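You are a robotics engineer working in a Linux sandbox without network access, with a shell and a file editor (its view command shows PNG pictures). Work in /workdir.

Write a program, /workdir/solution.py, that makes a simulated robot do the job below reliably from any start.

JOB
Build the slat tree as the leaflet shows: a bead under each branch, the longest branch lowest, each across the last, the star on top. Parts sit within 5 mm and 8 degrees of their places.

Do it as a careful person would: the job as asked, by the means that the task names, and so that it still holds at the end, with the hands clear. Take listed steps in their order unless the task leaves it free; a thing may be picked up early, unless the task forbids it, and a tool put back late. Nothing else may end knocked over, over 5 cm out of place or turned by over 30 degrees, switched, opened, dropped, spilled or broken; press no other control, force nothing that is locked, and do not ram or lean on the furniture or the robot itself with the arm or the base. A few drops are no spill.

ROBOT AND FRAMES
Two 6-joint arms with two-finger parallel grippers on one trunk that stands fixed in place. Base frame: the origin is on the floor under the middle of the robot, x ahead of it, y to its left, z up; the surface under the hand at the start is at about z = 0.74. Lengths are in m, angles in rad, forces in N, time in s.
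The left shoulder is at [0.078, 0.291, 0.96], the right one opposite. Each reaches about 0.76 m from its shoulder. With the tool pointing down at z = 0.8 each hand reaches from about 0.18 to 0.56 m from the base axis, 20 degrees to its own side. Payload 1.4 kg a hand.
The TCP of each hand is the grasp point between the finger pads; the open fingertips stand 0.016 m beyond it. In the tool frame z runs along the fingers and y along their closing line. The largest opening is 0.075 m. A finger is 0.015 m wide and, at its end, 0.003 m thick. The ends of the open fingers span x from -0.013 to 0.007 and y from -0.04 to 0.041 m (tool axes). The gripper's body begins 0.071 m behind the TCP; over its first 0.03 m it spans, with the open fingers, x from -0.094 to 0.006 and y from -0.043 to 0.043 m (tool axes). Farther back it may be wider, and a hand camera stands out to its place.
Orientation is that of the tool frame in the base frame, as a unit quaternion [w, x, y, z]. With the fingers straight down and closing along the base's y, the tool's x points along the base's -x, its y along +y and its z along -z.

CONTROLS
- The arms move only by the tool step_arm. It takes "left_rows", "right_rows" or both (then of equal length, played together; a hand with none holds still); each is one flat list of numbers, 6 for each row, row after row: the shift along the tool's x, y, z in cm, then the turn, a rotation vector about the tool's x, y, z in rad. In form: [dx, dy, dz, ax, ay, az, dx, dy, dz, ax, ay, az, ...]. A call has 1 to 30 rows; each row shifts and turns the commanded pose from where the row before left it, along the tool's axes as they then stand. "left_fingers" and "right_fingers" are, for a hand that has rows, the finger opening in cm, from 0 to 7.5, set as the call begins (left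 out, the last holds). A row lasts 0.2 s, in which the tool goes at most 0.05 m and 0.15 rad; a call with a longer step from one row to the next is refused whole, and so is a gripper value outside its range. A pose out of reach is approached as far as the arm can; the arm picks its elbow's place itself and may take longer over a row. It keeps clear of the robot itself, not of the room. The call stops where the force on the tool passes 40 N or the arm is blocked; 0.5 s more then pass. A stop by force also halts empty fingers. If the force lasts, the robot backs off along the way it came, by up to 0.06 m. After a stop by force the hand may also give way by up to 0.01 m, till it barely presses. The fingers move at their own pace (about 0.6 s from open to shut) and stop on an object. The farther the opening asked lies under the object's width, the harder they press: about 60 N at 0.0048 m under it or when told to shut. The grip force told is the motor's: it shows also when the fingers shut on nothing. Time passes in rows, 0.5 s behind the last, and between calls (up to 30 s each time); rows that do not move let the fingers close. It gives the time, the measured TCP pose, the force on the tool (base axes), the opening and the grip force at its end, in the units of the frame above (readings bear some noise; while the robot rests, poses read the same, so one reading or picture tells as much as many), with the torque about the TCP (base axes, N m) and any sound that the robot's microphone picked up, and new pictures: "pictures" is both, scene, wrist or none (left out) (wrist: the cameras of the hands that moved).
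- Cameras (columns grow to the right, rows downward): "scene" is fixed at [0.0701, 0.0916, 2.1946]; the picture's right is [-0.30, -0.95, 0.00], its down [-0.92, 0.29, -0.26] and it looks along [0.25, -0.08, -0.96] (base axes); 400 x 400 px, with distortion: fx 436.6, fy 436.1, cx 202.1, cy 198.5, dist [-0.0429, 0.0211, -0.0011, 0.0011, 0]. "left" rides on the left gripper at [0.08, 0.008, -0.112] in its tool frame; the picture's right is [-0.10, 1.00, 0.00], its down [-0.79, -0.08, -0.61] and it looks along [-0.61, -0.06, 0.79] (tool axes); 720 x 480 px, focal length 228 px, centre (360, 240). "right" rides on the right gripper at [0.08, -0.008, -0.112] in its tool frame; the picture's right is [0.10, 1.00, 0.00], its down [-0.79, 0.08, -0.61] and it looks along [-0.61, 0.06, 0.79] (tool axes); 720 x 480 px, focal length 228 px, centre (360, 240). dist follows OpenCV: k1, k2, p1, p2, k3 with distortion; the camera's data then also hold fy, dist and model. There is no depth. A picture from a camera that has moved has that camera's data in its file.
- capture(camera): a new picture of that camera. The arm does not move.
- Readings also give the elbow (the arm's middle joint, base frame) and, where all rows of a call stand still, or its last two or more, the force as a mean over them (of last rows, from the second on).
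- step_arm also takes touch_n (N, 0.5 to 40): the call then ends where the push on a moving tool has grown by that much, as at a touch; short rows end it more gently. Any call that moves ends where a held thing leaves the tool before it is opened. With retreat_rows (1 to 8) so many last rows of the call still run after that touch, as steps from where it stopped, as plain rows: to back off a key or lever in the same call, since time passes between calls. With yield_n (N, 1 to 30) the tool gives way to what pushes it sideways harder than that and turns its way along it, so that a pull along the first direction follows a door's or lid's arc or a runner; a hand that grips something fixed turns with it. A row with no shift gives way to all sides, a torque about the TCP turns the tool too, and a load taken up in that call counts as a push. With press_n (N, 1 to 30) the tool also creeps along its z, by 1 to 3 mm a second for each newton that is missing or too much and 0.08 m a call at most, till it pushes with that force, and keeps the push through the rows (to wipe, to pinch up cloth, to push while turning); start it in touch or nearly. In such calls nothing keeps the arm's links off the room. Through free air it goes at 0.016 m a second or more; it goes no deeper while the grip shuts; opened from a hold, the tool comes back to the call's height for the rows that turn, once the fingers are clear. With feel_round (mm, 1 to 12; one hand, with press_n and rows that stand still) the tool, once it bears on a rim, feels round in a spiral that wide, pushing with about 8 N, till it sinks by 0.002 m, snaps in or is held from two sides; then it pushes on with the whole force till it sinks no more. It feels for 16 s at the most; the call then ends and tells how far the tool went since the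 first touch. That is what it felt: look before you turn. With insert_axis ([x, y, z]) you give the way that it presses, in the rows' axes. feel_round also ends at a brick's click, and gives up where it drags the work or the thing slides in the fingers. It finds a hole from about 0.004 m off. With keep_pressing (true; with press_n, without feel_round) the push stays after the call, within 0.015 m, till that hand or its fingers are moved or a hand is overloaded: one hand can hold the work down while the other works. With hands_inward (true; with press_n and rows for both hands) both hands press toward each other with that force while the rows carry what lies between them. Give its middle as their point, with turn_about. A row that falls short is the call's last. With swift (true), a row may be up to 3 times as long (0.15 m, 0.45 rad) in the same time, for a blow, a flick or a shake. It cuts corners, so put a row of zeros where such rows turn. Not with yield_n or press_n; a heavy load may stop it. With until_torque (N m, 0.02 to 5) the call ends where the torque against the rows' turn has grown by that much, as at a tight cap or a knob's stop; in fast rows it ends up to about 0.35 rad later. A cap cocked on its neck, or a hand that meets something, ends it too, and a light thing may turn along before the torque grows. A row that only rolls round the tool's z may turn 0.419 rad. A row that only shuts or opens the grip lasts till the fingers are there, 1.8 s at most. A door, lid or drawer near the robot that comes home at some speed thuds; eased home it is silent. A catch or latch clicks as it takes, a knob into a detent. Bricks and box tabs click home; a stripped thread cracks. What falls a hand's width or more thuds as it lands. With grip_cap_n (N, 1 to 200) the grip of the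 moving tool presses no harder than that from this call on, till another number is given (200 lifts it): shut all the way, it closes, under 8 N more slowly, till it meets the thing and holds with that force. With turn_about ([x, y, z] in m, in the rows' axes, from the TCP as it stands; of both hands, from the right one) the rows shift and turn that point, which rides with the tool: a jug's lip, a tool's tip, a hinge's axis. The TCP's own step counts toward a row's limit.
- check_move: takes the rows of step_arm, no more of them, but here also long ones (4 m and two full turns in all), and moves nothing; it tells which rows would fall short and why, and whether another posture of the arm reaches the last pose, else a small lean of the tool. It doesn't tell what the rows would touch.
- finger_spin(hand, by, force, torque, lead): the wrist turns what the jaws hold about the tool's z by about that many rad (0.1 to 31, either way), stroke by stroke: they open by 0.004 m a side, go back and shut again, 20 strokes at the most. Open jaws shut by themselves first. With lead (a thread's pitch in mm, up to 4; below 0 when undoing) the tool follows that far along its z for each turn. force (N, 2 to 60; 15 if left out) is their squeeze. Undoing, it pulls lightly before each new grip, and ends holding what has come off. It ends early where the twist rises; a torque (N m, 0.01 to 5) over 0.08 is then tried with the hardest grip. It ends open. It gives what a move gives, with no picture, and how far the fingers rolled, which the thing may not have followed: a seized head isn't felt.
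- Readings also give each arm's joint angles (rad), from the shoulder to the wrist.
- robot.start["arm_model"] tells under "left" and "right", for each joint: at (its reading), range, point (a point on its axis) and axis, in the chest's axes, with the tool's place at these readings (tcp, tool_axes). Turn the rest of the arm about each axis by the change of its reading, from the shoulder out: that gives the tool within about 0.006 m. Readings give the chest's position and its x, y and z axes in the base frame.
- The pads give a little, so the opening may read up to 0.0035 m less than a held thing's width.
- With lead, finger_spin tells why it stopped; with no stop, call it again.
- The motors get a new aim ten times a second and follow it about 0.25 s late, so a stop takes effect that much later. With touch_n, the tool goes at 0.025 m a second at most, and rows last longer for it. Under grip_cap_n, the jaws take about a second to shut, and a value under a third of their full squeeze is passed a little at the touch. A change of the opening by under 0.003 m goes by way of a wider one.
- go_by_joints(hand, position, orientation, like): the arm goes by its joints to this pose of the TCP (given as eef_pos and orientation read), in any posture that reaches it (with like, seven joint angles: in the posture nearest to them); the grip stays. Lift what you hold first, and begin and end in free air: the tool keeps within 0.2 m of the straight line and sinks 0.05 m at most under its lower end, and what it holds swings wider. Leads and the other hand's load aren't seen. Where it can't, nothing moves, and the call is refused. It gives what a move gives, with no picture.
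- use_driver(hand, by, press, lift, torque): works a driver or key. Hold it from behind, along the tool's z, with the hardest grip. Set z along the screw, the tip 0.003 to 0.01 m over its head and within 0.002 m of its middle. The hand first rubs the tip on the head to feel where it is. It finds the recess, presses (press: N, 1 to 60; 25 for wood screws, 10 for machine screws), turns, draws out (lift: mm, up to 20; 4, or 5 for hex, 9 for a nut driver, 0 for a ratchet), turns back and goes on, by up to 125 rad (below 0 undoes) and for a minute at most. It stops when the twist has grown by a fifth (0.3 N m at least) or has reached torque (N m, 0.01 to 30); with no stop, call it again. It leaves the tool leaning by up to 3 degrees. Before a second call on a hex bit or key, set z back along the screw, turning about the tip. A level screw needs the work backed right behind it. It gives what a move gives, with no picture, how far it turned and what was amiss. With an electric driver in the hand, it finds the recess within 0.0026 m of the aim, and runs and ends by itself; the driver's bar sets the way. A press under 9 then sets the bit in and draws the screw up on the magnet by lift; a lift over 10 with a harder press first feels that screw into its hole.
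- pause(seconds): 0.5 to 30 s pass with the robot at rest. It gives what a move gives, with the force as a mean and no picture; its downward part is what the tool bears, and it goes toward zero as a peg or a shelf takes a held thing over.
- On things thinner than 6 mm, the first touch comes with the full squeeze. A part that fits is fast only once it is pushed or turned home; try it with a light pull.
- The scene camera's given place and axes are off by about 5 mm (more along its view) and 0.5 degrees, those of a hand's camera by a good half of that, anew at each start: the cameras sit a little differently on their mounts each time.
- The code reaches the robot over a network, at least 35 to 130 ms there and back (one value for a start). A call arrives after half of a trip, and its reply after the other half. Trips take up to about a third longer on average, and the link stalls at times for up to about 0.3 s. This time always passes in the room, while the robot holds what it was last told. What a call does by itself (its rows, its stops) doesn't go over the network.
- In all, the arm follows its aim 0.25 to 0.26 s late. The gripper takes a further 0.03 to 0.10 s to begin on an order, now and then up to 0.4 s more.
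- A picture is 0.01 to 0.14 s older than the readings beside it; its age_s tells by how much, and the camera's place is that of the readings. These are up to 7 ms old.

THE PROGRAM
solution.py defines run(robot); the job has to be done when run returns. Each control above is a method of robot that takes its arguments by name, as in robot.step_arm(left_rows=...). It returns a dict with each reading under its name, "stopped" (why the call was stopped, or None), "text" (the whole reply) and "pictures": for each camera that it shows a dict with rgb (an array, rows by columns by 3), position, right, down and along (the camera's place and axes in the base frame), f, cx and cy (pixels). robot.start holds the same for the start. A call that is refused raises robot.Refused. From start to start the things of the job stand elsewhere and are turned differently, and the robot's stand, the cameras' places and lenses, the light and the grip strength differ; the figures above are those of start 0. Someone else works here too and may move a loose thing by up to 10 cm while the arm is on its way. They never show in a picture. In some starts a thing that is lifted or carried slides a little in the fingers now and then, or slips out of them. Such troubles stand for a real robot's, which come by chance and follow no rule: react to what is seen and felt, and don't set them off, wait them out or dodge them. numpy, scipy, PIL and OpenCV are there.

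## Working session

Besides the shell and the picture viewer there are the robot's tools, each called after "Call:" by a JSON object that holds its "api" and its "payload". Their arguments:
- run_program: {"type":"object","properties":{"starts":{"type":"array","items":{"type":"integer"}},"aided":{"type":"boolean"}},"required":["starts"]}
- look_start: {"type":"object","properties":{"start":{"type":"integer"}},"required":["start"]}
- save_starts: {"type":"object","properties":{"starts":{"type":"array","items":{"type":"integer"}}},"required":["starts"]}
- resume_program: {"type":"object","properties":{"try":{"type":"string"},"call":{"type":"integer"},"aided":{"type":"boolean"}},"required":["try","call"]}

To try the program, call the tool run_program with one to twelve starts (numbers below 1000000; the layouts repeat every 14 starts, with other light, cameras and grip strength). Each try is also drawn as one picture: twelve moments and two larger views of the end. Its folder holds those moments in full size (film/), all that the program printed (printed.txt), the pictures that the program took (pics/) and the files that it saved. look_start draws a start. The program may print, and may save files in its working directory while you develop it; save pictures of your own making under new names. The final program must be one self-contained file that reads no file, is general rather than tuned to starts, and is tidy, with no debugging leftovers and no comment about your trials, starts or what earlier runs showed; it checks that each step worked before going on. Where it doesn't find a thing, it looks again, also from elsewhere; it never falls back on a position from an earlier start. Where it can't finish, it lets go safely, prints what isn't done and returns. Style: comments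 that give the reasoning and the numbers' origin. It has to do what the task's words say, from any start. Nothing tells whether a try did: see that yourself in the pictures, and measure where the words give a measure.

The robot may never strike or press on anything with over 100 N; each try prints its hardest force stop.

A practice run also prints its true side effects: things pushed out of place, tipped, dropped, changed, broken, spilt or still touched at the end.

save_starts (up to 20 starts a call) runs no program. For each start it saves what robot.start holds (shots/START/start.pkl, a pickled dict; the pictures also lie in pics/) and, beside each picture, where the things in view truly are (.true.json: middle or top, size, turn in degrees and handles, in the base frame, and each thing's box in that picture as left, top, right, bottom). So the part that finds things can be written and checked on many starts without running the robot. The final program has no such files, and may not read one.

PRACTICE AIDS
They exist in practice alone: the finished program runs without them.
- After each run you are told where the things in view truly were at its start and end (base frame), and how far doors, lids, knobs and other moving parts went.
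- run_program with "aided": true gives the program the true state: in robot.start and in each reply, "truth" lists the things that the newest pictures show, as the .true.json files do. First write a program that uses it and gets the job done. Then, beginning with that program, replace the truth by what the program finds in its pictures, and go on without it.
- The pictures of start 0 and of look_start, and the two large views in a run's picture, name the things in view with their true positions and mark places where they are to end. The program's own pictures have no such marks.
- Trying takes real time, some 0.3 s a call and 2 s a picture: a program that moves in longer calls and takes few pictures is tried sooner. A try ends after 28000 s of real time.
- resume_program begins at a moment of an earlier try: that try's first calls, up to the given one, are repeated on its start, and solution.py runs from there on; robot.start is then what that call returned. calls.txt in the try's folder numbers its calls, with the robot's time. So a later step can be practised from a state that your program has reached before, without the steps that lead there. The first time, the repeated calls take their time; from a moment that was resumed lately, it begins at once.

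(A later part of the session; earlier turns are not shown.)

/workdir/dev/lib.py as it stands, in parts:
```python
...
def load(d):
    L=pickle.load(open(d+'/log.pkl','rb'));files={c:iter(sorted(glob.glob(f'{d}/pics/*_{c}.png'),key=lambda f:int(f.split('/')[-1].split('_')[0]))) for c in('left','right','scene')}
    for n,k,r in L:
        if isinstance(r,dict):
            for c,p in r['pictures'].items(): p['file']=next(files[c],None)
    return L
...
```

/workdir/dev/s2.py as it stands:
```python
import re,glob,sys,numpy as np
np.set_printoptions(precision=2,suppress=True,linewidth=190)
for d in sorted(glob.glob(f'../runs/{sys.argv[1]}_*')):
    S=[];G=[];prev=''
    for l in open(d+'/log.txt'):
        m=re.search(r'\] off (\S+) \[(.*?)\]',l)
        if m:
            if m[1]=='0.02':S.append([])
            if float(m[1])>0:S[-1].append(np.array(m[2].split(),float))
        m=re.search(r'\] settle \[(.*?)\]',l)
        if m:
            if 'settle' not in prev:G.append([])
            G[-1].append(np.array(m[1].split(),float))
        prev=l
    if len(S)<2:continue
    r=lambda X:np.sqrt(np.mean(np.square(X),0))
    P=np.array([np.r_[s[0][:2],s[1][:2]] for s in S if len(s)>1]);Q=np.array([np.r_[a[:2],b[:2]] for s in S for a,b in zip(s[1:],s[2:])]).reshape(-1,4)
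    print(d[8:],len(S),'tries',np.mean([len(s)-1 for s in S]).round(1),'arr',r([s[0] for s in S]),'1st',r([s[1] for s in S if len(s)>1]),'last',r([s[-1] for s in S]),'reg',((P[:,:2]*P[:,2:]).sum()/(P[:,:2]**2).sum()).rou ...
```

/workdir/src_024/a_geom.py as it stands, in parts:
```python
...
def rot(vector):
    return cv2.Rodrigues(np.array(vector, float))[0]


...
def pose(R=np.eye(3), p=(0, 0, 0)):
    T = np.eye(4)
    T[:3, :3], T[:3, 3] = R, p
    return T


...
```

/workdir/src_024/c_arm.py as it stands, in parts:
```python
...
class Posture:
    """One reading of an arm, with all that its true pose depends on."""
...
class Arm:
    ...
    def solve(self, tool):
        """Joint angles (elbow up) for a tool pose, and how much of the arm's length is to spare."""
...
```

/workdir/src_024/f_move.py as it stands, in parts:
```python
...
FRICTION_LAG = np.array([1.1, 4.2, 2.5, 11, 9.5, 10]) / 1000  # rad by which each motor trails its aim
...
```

```bash
cd /workdir/dev && cat > s9.py <<'E'
from lib import *
for d in sorted(glob.glob(f'../runs/{sys.argv[1]}_*')):
  L=pickle.load(open(d+'/log.pkl','rb'))
  st=L[0][2];arms={n:Arm(n,st) for n in('left','right')};D={n:[] for n in arms}
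  for i,(n,k,r) in enumerate(L):
    if not isinstance(r,dict):continue
    if n=='go_by_joints':
        w,x,y,z=k['orientation'];arms[k['hand']].aim=pose(Rotation.from_quat([x,y,z,w]).as_matrix(),k['position'])
    for a in arms.values():
        rows=np.reshape(k.get(a.name+'_rows',[]),(-1,6));Q=[a.solve(a.aim)[0]]
        for row in rows:
            a.aim=a.aim@pose(rot(row[3:]),row[:3]/100);Q.append(a.solve(a.aim)[0])
        if len(rows)>4 and not r['stopped']:
            p=Posture(a,r);dq=Q[-1]-Q[-5];lag=Q[-1]-p.q;sp=abs(Q[-1]-Q[-3]).max()
            D[a.name].append(np.r_[np.where(abs(dq)>1.5*FRICTION_LAG+.003,np.sign(dq),np.nan),lag,sp])
  for n,X in D.items():
    X=np.array(X);up=np.array([np.median(X[X[:,j]>0,6+j]) for j in range(6)]);dn=np.array([np.median(X[X[:,j]<0,6+j]) for j in range(6)])
    sd=np.array([1.48*np.nanmedian(abs(X[:,6+j]-np.where(X[:,j]>0,up[j],np.where(X[:,j]<0,dn[j],np.nan)))) for j in range(6)])
    print(d[8:],n[0],'fric',((up-dn)/2*1e3).round(1),'bias',((up+dn)/2*1e3).round(1),'sd',(sd*1e3).round(1))
E
python3 s9.py 024; python3 s2.py 024;  cut -c1-170 ../runs/024_start28/log.txt | grep -A48 "mount 114" | grep -v "^--" | head -70
```

```text
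024_start28 l fric [ 0.5  5.1  3.   9.7  9.8 10.9] bias [ 1.9  4.8 -5.  -2.  -0.3 -0.8] sd [2.2 4.9 7.8 7.1 2.7 3.3]
024_start28 r fric [ 1.1  4.9  2.3 13.3  9.  11.3] bias [-1.3  0.3 -0.7 -2.8 -0.4 -3.5] sd [1.6 2.9 5.8 7.3 3.9 3.4]
024_start29 l fric [ 0.5  4.6  2.6 12.3 10.6 10.7] bias [-1.   4.  -0.8 -4.3 -2.2 -1. ] sd [2.1 5.3 5.3 5.1 2.9 4.5]
024_start29 r fric [ 1.9  4.8  1.7 11.1 10.9 12. ] bias [ 1.3 -2.1  6.2 -6.   1.   0.4] sd [2.7 3.6 5.5 6.6 3.9 3. ]
024_start30 l fric [ 0.4  3.9  4.  10.7 10.3 10.8] bias [-1.2  0.1 -8.6  8.2 -1.1 -1.1] sd [2.1 4.  7.  7.2 3.4 3.5]
024_start30 r fric [ 1.6  4.2  2.1 10.8  9.7 12.3] bias [ 2.5 -2.2  2.   0.2  2.5 -0.3] sd [3.1 4.2 6.3 6.3 4.6 4. ]
024_start31 l fric [ 1.2  3.6  3.1 10.8 11.5 10.8] bias [-2.4 -4.2 -1.7  4.9 -2.8 -2.6] sd [2.1 4.5 5.2 6.  3.2 3.4]
024_start31 r fric [ 0.7  4.   3.3 11.5 11.3 11.1] bias [ 0.7  3.6 -5.8  1.1  0.2 -0.5] sd [2.4 3.7 5.4 6.1 3.4 3.4]
024_start32 l fric [0.6 5.4 2.1 9.9 9.2 9.4] bias [ 2.3  1.1 -0.  -2.3  1.7  2.7] sd [2.6 4.1 5.1 6.4 4.9 4.3]
024_start32 r fric [ 0.8  4.7  2.7 12.5  8.9 10.5] bias [ 0.2  2.3 -4.5  0.5 -1.4  2.3] sd [2.4 3.2 5.1 5.7 3.3 3.4]
024_start33 l fric [ 1.6  5.8  1.5 12.4 11.6 11.7] bias [ 2.5 -1.1  7.6 -8.7 -0.1  1.2] sd [2.3 5.2 9.9 7.4 3.2 3.7]
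024_start33 r fric [ 1.1  5.   2.7 11.6  9.5  9.2] bias [-0.8  0.9 -0.3 -2.4 -2.5 -1.5] sd [2.  3.3 5.1 5.7 4.1 3.5]
024_start34 l fric [ 1.1  4.3  2.7 11.4 11.1 12.2] bias [-0.3 -0.8 -1.7  2.5 -1.7 -0.2] sd [1.7 3.7 6.  7.1 4.2 3.1]
024_start34 r fric [ 1.6  5.6  2.2 12.3 10.  10. ] bias [ 0.5 -1.5  2.9 -3.8  0.9 -1.2] sd [1.4 3.9 5.  5.5 3.8 3.7]
024_start35 l fric [ 0.4  4.1  2.6 10.1  9.3 12.2] bias [ 1.  -0.6  1.2 -1.   1.1  1.4] sd [3.  4.8 5.6 4.7 2.7 4.6]
024_start35 r fric [ 1.7  4.9  4.3 11.7 11.4  9.8] bias [-3.  -5.   1.2  2.1 -2.4 -2.2] sd [2.4 4.1 7.4 7.1 3.  3.5]
024_start36 l fric [ 2.   4.5  2.6 11.1  8.2 10.2] bias [ 2.5 -3.6 -1.3  6.1  2.   2.8] sd [3.4 5.1 8.1 7.5 3.6 4.7]
024_start36 r fric [ 1.6  3.3  1.2 10.6  9.4 10.9] bias [-2.1 -3.   3.8 -3.3 -0.8 -3.9] sd [4.1 6.9 8.9 6.6 3.2 5.6]
024_start37 l fric [ 2.   5.3  2.9 13.1 11.8 10.9] bias [ 1.4 -2.2  2.4 -2.   0.7 -0.7] sd [1.9 2.6 5.1 5.7 3.1 2.9]
024_start37 r fric [ 1.1  5.7  1.9 10.1 10.9 11.7] bias [-0.5  5.8 -2.2 -5.7 -0.8  0.2] sd [2.7 5.6 6.8 5.5 3.8 3.6]
024_start38 l fric [ 1.4  5.1  1.8  9.5 11.1 10.4] bias [ 0.9 -0.8  0.2 -1.9  0.1  2.1] sd [1.7 3.  3.8 5.4 4.3 3.7]
024_start38 r fric [ 0.8  4.3  3.3 13.  10.9 11.7] bias [ 0.2  0.9 -4.8  4.3  0.7 -1.3] sd [1.5 2.9 4.8 6.  3.7 2.9]
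024_start39 l fric [ 2.3  5.3  1.9 11.2 11.1  9.9] bias [ 0.6 -4.1  3.  -2.7 -0.9  1. ] sd [2.6 3.3 3.6 5.9 3.1 3.9]
024_start39 r fric [ 1.7  4.5  2.5  9.4 10.5 10.6] bias [ 4.2 -1.3 -1.7  1.2  2.2  3. ] sd [3.1 4.4 6.  7.7 5.  4.3]
024_start28 19 tries 2.5 arr [2.83 3.43 2.24] 1st [1.5  1.09 2.09] last [0.73 0.82 1.73] reg 0.13 -0.05 | settle 2.2 [1.97 1.1  1.4 ] [0.73 0.75 0.77]
024_start29 11 tries 1.9 arr [2.1  2.21 2.36] 1st [0.89 1.12 1.5 ] last [1.15 1.74 1.83] reg 0.08 0.2 | settle 2.2 [1.77 0.97 1.92] [0.88 0.55 0.84]
024_start30 16 tries 1.9 arr [1.3  2.68 1.35] 1st [1.45 1.13 2.42] last [0.46 0.58 1.79] reg 0.16 -0.17 | settle 2.5 [1.59 1.15 1.36] [0.77 0.87 0.82]
024_start31 18 tries 2.1 arr [1.26 1.76 3.27] 1st [1.24 1.69 2.19] last [0.58 0.59 0.85] reg 0.27 -0.11 | settle 2.2 [1.56 1.35 1.13] [0.86 0.64 0.86]
024_start32 16 tries 2.4 arr [2.03 2.95 1.52] 1st [1.71 1.63 1.79] last [0.72 0.49 1.22] reg 0.46 0.03 | settle 2.1 [1.29 1.47 1.03] [0.56 0.82 0.69]
024_start33 16 tries 1.5 arr [1.96 1.12 1.23] 1st [1.32 0.96 1.1 ] last [0.6  0.6  0.68] reg 0.43 0.25 | settle 2.5 [1.07 0.84 2.31] [0.83 0.64 0.72]
024_start34 16 tries 1.9 arr [1.97 2.75 1.36] 1st [0.83 1.07 2.19] last [0.65 0.72 1.75] reg 0.13 -0.01 | settle 1.3 [0.85 0.78 0.99] [0.72 0.67 0.78]
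024_start35 16 tries 1.8 arr [1.19 1.82 2.12] 1st [1.49 1.43 2.05] last [0.69 0.62 1.93] reg 0.12 -0.04 | settle 2.0 [0.87 1.36 0.86] [0.76 0.83 0.63]
024_start36 13 tries 1.9 arr [2.64 2.03 1.83] 1st [1.13 1.12 2.77] last [0.51 0.56 2.21] reg 0.22 -0.07 | settle 2.6 [1.99 1.06 1.24] [0.83 0.82 0.77]
024_start37 16 tries 2.2 arr [2.54 2.44 1.7 ] 1st [1.79 0.72 1.55] last [0.66 0.61 2.21] reg 0.27 -0.05 | settle 2.4 [2.16 1.01 2.18] [0.75 0.62 0.84]
024_start38 16 tries 1.5 arr [1.83 2.99 1.4 ] 1st [0.85 0.71 1.65] last [0.55 0.7  1.57] reg 0.12 -0.01 | settle 1.2 [0.98 0.6  0.57] [0.82 0.59 0.55]
024_start39 17 tries 2.4 arr [2.79 2.91 1.75] 1st [1.14 1.89 1.89] last [0.63 0.57 1.32] reg 0.2 0.18 | settle 1.9 [0.84 0.93 1.22] [0.57 0.63 0.76]
[293 54s] mount 114 mm branch 0.4889
[297 54s] tree stand 0.60/109 | trunk 0.92/186 | branch 0.89/95
[297 54s] off 0.02 [-4.17  1.5   1.62] [ 0.28  0.   -0.06] [-9.1  1.1 -4.6]
[299 54s] tree stand 0.66/131 | trunk 0.94/160 | branch 0.91/102
[299 54s] off 0.007 [-2.18  1.07 -3.56] [0.02 1.71 0.27] [ 1.5  0.1 -1.1]
[301 54s] tree stand 0.64/120 | trunk 0.95/168 | branch 0.90/98
[301 54s] off 0.007 [-1.13  0.39  0.95] [0.46 0.35 0.25] [7.8 0.3 1.7]
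[303 54s] tree stand 0.61/112 | trunk 0.95/157 | branch 0.92/101
[303 55s] off -0.012 [-3.01  1.58 11.4 ] [-4.24 -3.53 -1.06] [ 8.5 -2.   5.7]
[304 55s] MISHAP the 114 mm branch did not go on
[305 55s] held branch 0.93/47
[305 55s] in hand 1 [ 0.01  1.34 -0.22] [ 0.07  0.15 -2.89]
[305 55s] mount 114 mm branch 0.7186
[308 55s] tree stand 0.62/110 | trunk 0.92/182 | branch 0.88/95
[308 55s] off 0.02 [ 3.47 -4.41  0.47] [ 1.61  0.06 -1.95] [ 7.1 -0.4  1.9]
[310 55s] tree stand 0.63/116 | trunk 0.94/172 | branch 0.90/101
[310 55s] off 0.007 [-1.06  0.36  1.43] [0.13 0.57 0.69] [ 3.3 -0.8 -1.3]
[312 55s] tree stand 0.66/116 | trunk 0.95/159 | branch 0.92/103
[312 55s] off -0.012 [-2.07  2.74 11.46] [-4.21 -2.54 -1.13] [ 8.4 -1.4  5.6]
[313 55s] MISHAP the 114 mm branch did not go on
[314 55s] held branch 0.92/47
[314 55s] in hand 1 [ 0.08  1.4  -0.33] [-0.05  0.22 -2.74]
[314 55s] mount 114 mm branch 0.5615
[317 55s] tree stand 0.56/107 | trunk 0.92/182 | branch 0.93/95
[317 55s] off 0.02 [ 0.75 -6.3   3.66] [ 1.81 -1.96 -1.58] [-7.1  0.5 -3.7]
[319 55s] tree stand 0.61/119 | trunk 0.95/166 | branch 0.91/100
[319 56s] off 0.007 [-0.61  1.02 -0.25] [0.18 1.01 0.58] [10.3 -2.7  3.1]
[321 56s] tree stand 0.66/116 | trunk 0.94/158 | branch 0.93/98
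[321 56s] off -0.012 [-2.62  2.39 11.25] [-4.34 -3.56 -1.35] [ 7.4 -0.7  5.2]
[322 56s] MISHAP the 114 mm branch did not go on
[323 56s] held branch 0.94/47
[323 56s] in hand 1 [-0.16  1.11 -0.  ] [-0.08  0.34 -2.18]
[323 56s] mount 114 mm branch 0.7965
[326 56s] tree stand 0.62/108 | trunk 0.93/182 | branch 0.90/93
[326 56s] off 0.02 [ 2.84 -7.1  -0.09] [ 2.07  0.69 -1.45] [12.8 -2.   5.2]
[328 56s] tree stand 0.63/124 | trunk 0.94/166 | branch 0.91/106
[328 56s] off 0.007 [-0.9   2.15  0.62] [ 0.13 -0.18  0.18] [10.3 -1.2  2.6]
[330 56s] tree stand 0.62/120 | trunk 0.94/169 | branch 0.90/105
[330 56s] off 0.007 [-0.21  2.29  1.62] [-0.06 -0.81  0.81] [-0.9  1.   1. ]
[332 57s] tree stand 0.63/120 | trunk 0.94/167 | branch 0.91/106
[332 57s] off 0.007 [-2.11  0.56  0.17] [0.28 0.43 0.21] [-10.8   2.1  -2.4]
[334 57s] tree stand 0.65/122 | trunk 0.94/164 | branch 0.92/103
[334 57s] off 0.007 [-1.05 -0.35 -1.35] [0.19 0.26 0.02] [-2.9  0.6  0.1]
[336 57s] tree stand 0.66/167 | trunk 0.90/139 | branch 0.92/109
[336 57s] off -0.012 [ 0.15 -0.29 -1.63] [ 0.11 -0.32 -0.47] [ 8.4 -2.4  1.6]
[337 57s] down 0.0647 [-0.24  0.09 -0.7 ] [10.6 -1.5  1.4] 0.0228
[338 57s] down 0.0323 [ 1.14 -0.43  1.1 ] [-0.1  0.4  1.9] 0.0228
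[339 57s] down 0.0 [-0.54 -0.15  1.25] [-0.5 -0.1  3.2] 0.0228
[342 57s] tree stand 0.47/255 | trunk 0.93/145
[342 58s] take bead left 47.0 0.6017
[347 58s] before bead 0.80/63
[348 58s] settle [-1.23  0.86  0.81] [-2.6  4.5  4. ]
[349 58s] settle [ 0.04 -0.44  1.54] [-2.9  4.3  3.5]
[350 58s] width 0.0255 0.027
[352 58s] held bead 0.78/53
[352 58s] in hand 1 [-2.09  0.36  3.48] [ 0.64 -1.71 -0.69]
[352 58s] mount bead 0.1268
[357 59s] tree stand 0.87/5 | trunk 0.91/178 | bead 0.83/77
[357 59s] off 0.02 [-6.28  6.67  3.48] [0.98 0.29 0.29] [-5.8  4.6 -2.6]
[359 59s] tree stand 0.97/5 | trunk 0.89/185 | bead 0.84/57
[359 59s] off 0.007 [-2.7   1.03  1.02] [0.23 0.88 0.09] [-1.5  0.7  2.6]
[361 59s] tree stand 0.88/5 | trunk 0.90/184 | bead 0.82/58
[361 59s] off 0.007 [-1.59  0.32  0.48] [0.09 0.79 0.07] [-6.1  2.9 -3.3]
[363 60s] tree stand 0.89/5 | trunk 0.90/188 | bead 0.82/60
[363 60s] off 0.007 [-0.61 -0.21  1.38] [-0.23  0.29  0.06] [ 1.8 -1.4  0.7]
[365 60s] tree stand 0.85/5 | trunk 0.90/154 | bead 0.86/58
[365 60s] off -0.012 [0.39 0.38 3.17] [ 0.51 -0.07  0.38] [ 5.2 -0.7  1.7]
[367 60s] down 0.0567 [-0.22  1.39  1.73] [-0.7 -0.4  3.1] 0.0262
[368 60s] down 0.0283 [-0.47  1.41  1.04] [1.  1.7 3. ] 0.0262
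[369 60s] down 0.0 [-0.42  0.56  1.25] [1.2 0.1 3.5] 0.0262
```

```bash
cd /workdir; wc -l src/*.py; cat src/h_build.py
```

```text
   137 src/a_geom.py
   126 src/b_parts.py
   240 src/c_arm.py
   351 src/d_see.py
   203 src/e_scene.py
   276 src/f_move.py
   338 src/g_plan.py
   416 src/h_build.py
  2087 total
# ---------------------------------------------------------------- building

ENTRY = 0.012  # three times the trunk's taper: by then a part is on, or plainly held up
LIGHT_GRIP = 4  # N: ten times the weight of a part
MAX_STEPS, MAX_MISHAPS = 120, 20
# Where to look for a thing that is missing: beside the robot's shelf first, which the survey sees worst.
LOOKOUTS = [(x, side * y) for x in (0.17, 0.45, 0.68) for y in (0.52, 0.3, 0.08) for side in (-1, 1)]


class Builder(Rig):
    def __init__(self, robot):
        super().__init__(robot)
        self.tree = []  # the stand and what is mounted on it, from below
        self.cleared = []  # parts that were taken out of another's way
        self.outlooks = []  # places from which things were inspected

    def seat(self):
        """Where the next part of the leaflet goes."""
        shape, stand = KIT[len(self.tree)], self.tree[0]
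        if shape is TRUNK:
            return Seat(stand, shape, (STAND_HEIGHT + TRUNK_LENGTH) / 2 - STAND_DEPTH, STAND_DEPTH, [0])
        trunk, stack = self.tree[1], self.tree[2:]
        foot = STAND_DEPTH - TRUNK_LENGTH / 2 + sum(part.shape.height for part in stack)
        turns = [yaw_of(part.guess) for part in stack if part.shape is not BEAD]
        if shape is BEAD:
            turns = [0]
        elif shape is STAR:  # the leaflet shows it in line with the longest branch
            turns = turns[:1]
        else:
            turns = [turns[-1] + math.pi / 2] if turns else [0, math.pi / 2]
        return Seat(trunk, shape, foot + shape.height / 2, TRUNK_LENGTH / 2 - foot, turns)

    # Looking

    def inspect(self, arm, points, distance, slope, *left_out):
        """A view of these points, as a list (empty where this arm has none): from a new place, with little hidden."""
        def drawback(tool):
            shown = unhidden((tool @ arm.mount)[:3, 3], circle(0.12, 0) + points.mean(0), hand_pieces(tool, OPEN, False))
            return sum(norm(tool[:3, 3] - place) < 0.05 for place in self.outlooks) - shown.mean()

        hiders = [piece for thing in self.scene.things if thing not in left_out for piece in thing.pieces()]
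        tools = islice(self.viewpoints(arm, points, hiders, self.room(), distance, slope), 20)
        for tool in sorted(tools, key=drawback)[:4:3]:
            self.outlooks.append(tool[:3, 3])
            with suppress(Mishap):
                self.arrive(arm, [tool], OPEN)
                return self.look(arm)
        return []

    def nearest_arms(self, xy):
        return sorted((arm for arm in self.arms if not arm.held), key=lambda arm: norm(arm.foot[:2] - xy))

    def looks_at(self, points, distance, slope, *left_out):
        """Views of these points, as they are asked for: from where both hands are, then from nearer by each free one."""
        yield self.look(*sorted(self.arms, key=lambda arm: norm(arm.tool[:3, 3] - points.mean(0))))
        for arm in self.nearest_arms(points.mean(0)[:2]):
            yield self.inspect(arm, points, distance, slope, *left_out)

    def search(self, count, places=()):
        """Look till so many parts are known: from both sides at the likely places, then all over the table."""
        looks = [(arm, xy) for xy in places for arm in self.nearest_arms(xy)]
        for arm, xy in looks + [(self.nearest_arms(xy)[0], xy) for xy in LOOKOUTS]:
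            if len(self.scene.parts) < min(count, len(KIT)):
                spot = circle(0.02, TABLE_Z + 0.02, 6) + [*xy, 0]
                for view in self.inspect(arm, spot, 0.28, 55 * DEG, *self.scene.parts):
                    self.scene.notice(view, self.tree)
                    SHOW('search', [view], [], [])

    def lose(self, part, xy):
        self.scene.parts.remove(part)
        self.scene.lost_at.append(xy)

    def see_stand(self):
        """The stand's turn shows only in its small hole, to some 2.5 degrees in a near view; so three are averaged."""
        for stand in self.tree:
            hole, turns = apply(stand.T, STAND.rims[1][0]), []
            for _ in range(3):
                views = first(self.inspect(arm, hole, 0.15, 65 * DEG, stand) for arm in self.nearest_arms(stand.xy))
                self.scene.best_turn(stand, views or [])
                turns.append(np.exp(4j * yaw_of(self.scene.lay(stand).T)))  # a quarter turn makes no difference
                SHOW('stand', views, [stand], []) if views else 0
            stand.expect(pose(rot_z(np.angle(sum(turns)) / 4), stand.T[:3, 3]))

    def see_loose(self, arm, part):
        """Measure a part anew, right before the hand goes down to it."""
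        view = self.look(arm)[0]
        marks = match([view], [part], self.scene.things, [part.loosen(0.003, 0.05, 0.0005)], (8, 4, 2, 2))
        SHOW('before', [view], [part], marks)
        self.scene.lay(part)
        if not borne_out(marks, part):
            self.lose(part, part.xy)
            raise Mishap(f"the {part.shape.name} is no longer where it was")

    def see_held(self, arm):
        """Measure how a part sits in the fingers. If it has slid far, other first guesses are tried."""
        view, part = self.look(arm)[0], arm.held
        if not arm.holds():
            arm.held = None
            self.lose(part, arm.tool[:2, 3])
            raise Mishap(f"the {part.shape.name} has slipped out")
        results, before = [], part.local
        for x, z, turn in sorted(product((0, -0.007, 0.007), (0, -0.007, 0.007), (0, -0.3, 0.3)), key=np.count_nonzero):
            part.expect(pose(rot_y(turn), PAD + [x, 0, z]) @ pose(p=-PAD) @ before).loosen(0.004, 0.1, 0.003, 0.1)
            marks = match([view], [part], [], [part], (10, 6, 3, 2, 2))
            score = agreement(marks, part)[0]
            results.append((score - 0.05 * np.count_nonzero([x, z, turn]), score > 0.55, part.local))
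            if score > 0.65:  # nearly all true fits show more than that
                break
        _, seen, local = max(results, key=lambda result: result[0])
        tilt = 0.02 if part.shape is BEAD else 0.05  # a bead's outline tells little about its tilt
        part.expect(local if seen else before).loosen(0.003, tilt, 0.003, tilt)
        SHOW('held', [view], [part], marks)
        LOG('in hand', len(results), (local[:3, 3] - before[:3, 3]) * 1e3, rotvec(local[:3, :3] @ before[:3, :3].T) / DEG)
        return seen

    def fit_tree(self, views, *more):
        """Measure the tree, which wobbles and slides a little at each touch, as the first view sees it."""
        stand, *others = parts = [*self.tree, *more]
        free = views[1:] + [self.scene.lay(stand).loosen(0.004, 0.02, 0.0007, 0.003), *others]
        marks = match(views, parts, self.scene.things, free, (8, 4, 2, 2))
        SHOW('tree', views, self.tree[:2] + list(more), marks) if views else 0
        return marks

    def find_tree(self):
        """Look for a tree that is not where it was; tells whether it is found."""
        stand, before = self.tree[0], self.tree[0].T
        for views in self.looks_at(circle(0.05, TABLE_Z + 0.08, 6) + [*stand.xy, 0], 0.32, 45 * DEG, *self.tree):
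            if views:
                stand.expect(seek_tree(views, self.tree))
                marks = self.fit_tree(views)
                if agreement(marks, self.tree[:2][-1])[0] > 0.45:
                    return True
                stand.expect(before)
        return False

    def see_top(self):
        """Whether the part that was mounted last is seen on its seat."""
        part = self.tree[-1]
        for views in self.looks_at(apply(part.T, part.shape.corners), 0.25, 20 * DEG, *self.tree):
            if borne_out(self.fit_tree(views), part) and norm((part.local - part.guess)[:3, 3]) < 0.005:
                return True
            part.expect(part.guess, part.spread)
        return False

    # Handling

    def take(self, plan):
        _, part, grip, _ = plan
        arm, opening = grip.arm, grip.opening(part.T, self.room(part))
        self.arrive(arm, grip.approach(part.T), opening)
        self.see_loose(arm, part)
        high, over, tool = grip.approach(part.T)
        try:
            self.glide(arm, over, tool)
            self.settle(arm, tool)
            self.grip(arm, SHUT)
            LOG('width', arm.now.opening, grip.width)
            if not -0.006 < arm.now.opening - grip.width < 0.001:  # the pads give by up to 3.5 mm
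                raise arm.mishap(tool, f"missed the {part.shape.name}")
            part.lay_at.append(part.T)
            part.attach(Estimate().expect(arm.tool))
            arm.held, arm.width, arm.tries = part, grip.width, 0
        finally:
            if not arm.held:
                self.lose(part, part.xy)
                self.release(arm, opening)
            self.glide(arm, over, high)

    def put(self, plan):
        _, part, grip, goal = plan
        arm, opening = grip.arm, grip.opening(goal, self.room())
        self.arrive(arm, grip.approach(goal))
        seen = self.see_held(arm)
        grip.local = part.local
        high, over, tool = grip.approach(goal)
        try:
            if not seen:  # held lightly, it gives way in the fingers if it touches down early
                self.grip(arm, SHUT, LIGHT_GRIP)
            self.glide(arm, over, tool)
            self.settle(arm, tool)
            self.release(arm, opening)
            part.parent = None
            self.scene.lay(part.expect(arm.tool @ grip.local))
        finally:
            if not seen:
                self.lose(part, part.xy)
                self.release(arm, opening)
            self.glide(arm, over, high)

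    def push(self, plan):
        """Drag or swing a part with the shut fingertips; where it has got to is looked for afterward."""
        _, part, tip, way = plan
        arm, last = tip.arm, (way[-1] - way[-2])[:3, 3]
        self.arrive(arm, [perch(tip.tool(T)) for T in way], SHUT)
        self.see_loose(arm, part)
        # Aimed 2.5 mm too low, the tip presses with some 4 N. Its play in a hole and the arm's give take 6 mm of the way.
        way = [part.T, *way[1:], shifted(way[-1], 0.006 * last / norm(last))]
        hover, tools = raised(tip.tool(part.T), HOVER), [raised(tip.tool(T), part.T[2, 3] - T[2, 3] - 0.0025) for T in way]
        self.lose(part, way[-1][:2, 3])
        try:
            self.glide(arm, hover)
            self.settle(arm, hover)
            self.glide(arm, tools[0], pace=0.1)
            LOG('tip down', (arm.tool - tools[0])[:3, 3] * 1e3, arm.now.force)
            self.glide(arm, *tools[1:], pace=0.12)
            LOG('pulled', (arm.tool - tools[-1])[:3, 3] * 1e3, arm.now.force, 'goal', way[-2][:3, 3] * 1e3, yaw_of(way[-2]) / DEG)
        finally:
            self.glide(arm, raised(arm.tool, HOVER), perch(arm.tool))

    def watch(self, plan, seat, drop):
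        """Post the other hand's camera where it sees part and trunk meet, across the carrying hand's view."""
        _, part, grip, local = plan
        arm, watcher = grip.arm, self.other(grip.arm)
        way = [grip.tool(seat.pose(local, above)) for above in (seat.slide + HOVER, seat.slide + ARRIVAL, (seat.slide + drop) / 2, drop)]
        swept = [piece for tool in way + [backed(way[-1], RETREAT)] for piece in arm.pieces(arm.motors_for(tool)[0])]
        mouth = seat.pose(local, seat.slide - part.shape.height / 2)[:3, 3]
        points = mouth + np.outer(np.linspace(0, 0.06, 7) if part.shape is TRUNK else np.linspace(-0.008, 0.006, 7), UP)
        hiders = hand_pieces(way[0], grip.width) + [piece for f in self.scene.fixtures for piece in f.pieces()]
        room = Room([t for t in self.scene.things if t is not part], swept + arm.pieces())
        for tool in self.viewpoints(watcher, points, hiders, room, 0.22, 25 * DEG):
            if abs(tool[:3, 1] @ way[0][:3, 1]) < 0.8:
                return self.travel(watcher, tool, OPEN)
        LOG('NO WATCH')
        return self.rest(watcher)

    def measure(self, plan, seat, above):
        """How far the held part's lower end is off its way, so far above the seat: shift, and turn in rad."""
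        _, part, grip, local = plan
        for again in (False, True):
            if again and not self.see_held(grip.arm):
                raise Mishap(f"the {part.shape.name} can't be seen in the fingers")
            marks = self.fit_tree(self.look(grip.arm, self.other(grip.arm)), part)
            if agreement(marks, part)[0] > 0.5:
                break
        if above > seat.slide and max(agreement(marks, p)[0] for p in (seat.base, self.tree[-1])) < 0.3:
            self.find_tree()
            raise Mishap(f"the {seat.base.shape.name} is no longer where it was")
        grip.local, goal = part.local, seat.pose(local, above)
        low = -np.sign(goal[2, 2]) * part.shape.height / 2 * UP
        shift, turn = apply(part.T, low) - apply(goal, low), rotvec(part.T[:3, :3] @ goal[:3, :3].T)
        LOG('off', above - seat.slide, shift * 1e3, turn / DEG, grip.arm.now.force)
        return shift, norm(turn[:2] if part.shape is BEAD else turn)

    def enter(self, plan, seat):
        """Line the part up by both cameras and feed its first bit; tells whether it went on."""
        _, part, grip, local = plan
        # The taper takes up 2.8 mm. Friction leaves a random 1 to 2 mm of each correction, so
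        # the demand is eased from one correction to the next.
        for within in np.linspace(0.0012, 0.0024, 7):
            self.glide(grip.arm, grip.tool(seat.pose(local, seat.slide + HOVER)))
            shift, turn = self.measure(plan, seat, seat.slide + HOVER)
            if norm(seat.base.T[:2, 2]) > 3.5 * DEG:  # twice what its play allows: something pushes the trunk
                return False
            if norm(shift[:2]) < within and turn < 2 * DEG:
                break
            self.correct(grip.arm, shift)
        self.glide(grip.arm, grip.tool(seat.pose(local, seat.slide - ENTRY)), pace=0.08)
        shift, turn = self.measure(plan, seat, seat.slide - ENTRY)
        return norm(shift[:2]) < 0.006 and shift[2] < 0.75 * ENTRY and turn < 8 * DEG

    def right_trunk(self, plan, seat):
        """Its play lets the trunk's top lean by up to 7 mm. Set upright by the star, it stays so by the stack's friction."""
        arm = plan.grip.arm
        for again in range(5):
            lean = TRUNK_LENGTH * seat.base.T[:3, 2] * [1, 1, 0]
            LOG('lean', lean * 1e3)
            if norm(lean) < 0.002:
                break
            self.correct(arm, lean * bool(again))
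            self.glide(arm, shifted(plan.grip.tool(seat.pose(plan.goal, seat.slide - ENTRY)), -lean))
            self.measure(plan, seat, seat.slide - ENTRY)

    def lower(self, plan, seat, drop):
        """Bring a part that has entered to where it is let go, 35 mm at a time, unless it binds."""
        _, part, grip, local = plan
        if part.shape is BEAD:  # held lightly, it follows the trunk instead of binding on it
            self.grip(grip.arm, SHUT, LIGHT_GRIP)
        if part.shape is STAR:
            self.right_trunk(plan, seat)
        start, end = seat.slide - ENTRY, drop - 0.004 * (part.shape in (TRUNK, STAR))  # these are pressed home with some 5 N
        for above in np.linspace(start, end, 2 + int(abs(start - end) / 0.035))[1:]:
            tool = grip.tool(seat.pose(local, above))
            self.glide(grip.arm, tool, pace=0.2)
            LOG('down', above, (grip.arm.tool - tool)[:3, 3] * 1e3, grip.arm.now.force, grip.arm.now.opening)
            if grip.arm.tool[2, 3] > tool[2, 3] + 0.008:
                break

    def mount(self, plan, seat):
        _, part, grip, local = plan
        arm, drop = grip.arm, seat.recall(seat.drop, grip, local)
        arm.tries += 1
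        self.watch(plan, seat, drop)
        self.travel(arm, grip.tool(seat.pose(local, seat.slide + ARRIVAL)))
        self.measure(plan, seat, seat.slide + ARRIVAL)
        entered = False
        try:
            if self.enter(plan, seat):
                entered = part.shape is not TRUNK  # that stands only once it is home
                self.lower(plan, seat, drop)
                entered = entered or self.measure(plan, seat, 0)[0][2] < 0.005
        except Mishap as mishap:
            print(f"{part.shape.name}: {mishap}")
        if arm.holds() and not entered:
            self.glide(arm, raised(arm.tool, HOVER + 0.003), grip.tool(seat.pose(local, seat.slide + ARRIVAL)), pace=0.1)
            raise Mishap(f"the {part.shape.name} did not go on")
        self.release(arm, grip.width + RELEASE)
        self.tree.append(seat.fill(part, local))
        self.glide(arm, backed(arm.tool, RETREAT))
        # What was seen to be on the trunk can't have left it, so it is enough that the tree still stands.
        if not (self.see_top() or (entered and self.find_tree())):
            self.lose(self.tree.pop(), seat.base.xy)
            raise Mishap(f"the {part.shape.name} is not on its seat")

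    # The job

    def step(self):
        """Do the next thing that the leaflet's next part needs."""
        for arm in self.arms:
            if arm.held:
                return self.deliver(arm, self.seat())
        places, self.scene.lost_at = self.scene.lost_at, []
        self.search(len(self.scene.parts) + len(places), places)
        seat = self.seat()
        parts = sorted((p for p in self.scene.all(seat.shape) if p not in self.tree), key=lambda p: norm(p.xy - seat.base.xy))
        if not parts:
            self.scene.lost_at.append(seat.base.xy)
            raise Mishap(f"no {seat.shape.name} is to be seen")
        plan = cheapest(plan_mount(self, p, p.T, seat) for p in parts) or first(plan_shift(self, p, p.T, seat) for p in parts)
        if plan:
            LOG('take', plan.part.shape.name, plan.grip.arm.name, lean_of(plan.grip.tool(plan.part.T)) / DEG, plan.cost)
            return self.take(plan)
        plan = first(planner(self, p) for planner in (plan_topple, plan_drag, plan_turn) for p in parts)
        if plan:
            LOG('push', plan.part.shape.name, plan.grip.arm.name)
            return self.push(plan)
        plan = first(plan_shift(self, p, p.T, None) for p in self.neighbours(parts[0]))
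        self.lose(parts[0], parts[0].xy)
        if not plan:
            raise Mishap(f"no hand gets at the {seat.shape.name}")
        LOG('clear', plan.part.shape.name)
        self.cleared.append(plan.part)
        return self.take(plan)

    def neighbours(self, part):
        """The loose parts that may hem this one in and have not been put aside yet, nearest first."""
        near = [p for p in self.scene.parts if p not in [part, *self.tree, *self.cleared] and norm(p.xy - part.xy) < 0.25]
        return sorted(near, key=lambda p: norm(p.xy - part.xy))

    def deliver(self, arm, seat):
        """Mount what a hand holds, or put it down: for a better grip, or because its turn has not come."""
        part, seen = arm.held, self.see_held(arm)
        grip, due = Grip(arm, part.shape, part.local, arm.width), part.shape is seat.shape
        if part.shape is TRUNK and arm.tries:
            self.see_stand()
        plan = due and seen and arm.tries < 4 and plan_mount(self, part, part.T, seat, grip)
        if plan:
            LOG('mount', part.shape.name, plan.cost)
            return self.mount(plan, seat)
        plan = (due and plan_shift(self, part, part.T, seat, grip)) or plan_shift(self, part, part.T, None, grip)
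        if not plan:
            raise Mishap(f"there is no place to put the {part.shape.name} down")
        LOG('put', part.shape.name, plan.cost)
        return self.put(plan)

    def build(self):
        self.survey()
        self.search(len(KIT))
        self.tree, mishaps = self.scene.all(STAND), 0
        self.see_stand()
        for _ in range(MAX_STEPS):
            if 0 < len(self.tree) < len(KIT) and mishaps < MAX_MISHAPS:
                try:
                    self.step()
                except (Mishap, self.robot.Refused) as mishap:
                    print(f"Trying again: {mishap}")
                    LOG('MISHAP', mishap)
                    mishaps += 1

    def let_go(self, arm):
        """Put down what a hand still holds: at a free place or, failing that, as far straight down as it gets."""
        def free(tool):
            pieces = arm.pieces(arm.motors_for(tool)[0])
            return strain(arm, tool) < math.inf and lowest(pieces) > TABLE_Z + TRAY_FLOOR and room.clear(pieces, 0.002)

        part, room = arm.held, self.room()
        for _ in range(3):
            plan = arm.holds() and plan_shift(self, part, part.T, None, Grip(arm, part.shape, part.local, arm.width))
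            if plan:
                with suppress(Mishap):
                    self.put(plan)
        if arm.holds():
            with suppress(Mishap):
                self.glide(arm, arm.tool, *takewhile(free, between(arm.tool, raised(arm.tool, -0.4), 0.004)))
            self.release(arm, arm.width + RELEASE)
        arm.held = None

    def finish(self):
        """Take both hands clear, empty."""
        for arm in sorted(self.arms, key=lambda arm: not arm.held):
            try:
                self.let_go(arm)
                self.rest(arm)
            except (Mishap, self.robot.Refused) as mishap:
                print(f"The {arm.name} arm stays where it is: {mishap}")


def run(robot):
    builder = Builder(robot)
    try:
        builder.build()
    except Exception as error:  # whatever it is, the hands still have to let go and get clear
        print(f"Giving up: {error!r}")
        LOG(__import__('traceback').format_exc())
    builder.finish()
    left = [shape.name for shape in KIT[len(builder.tree):]]
    print("Not mounted: " + ", ".join(left) if left else "The tree is built.")
```

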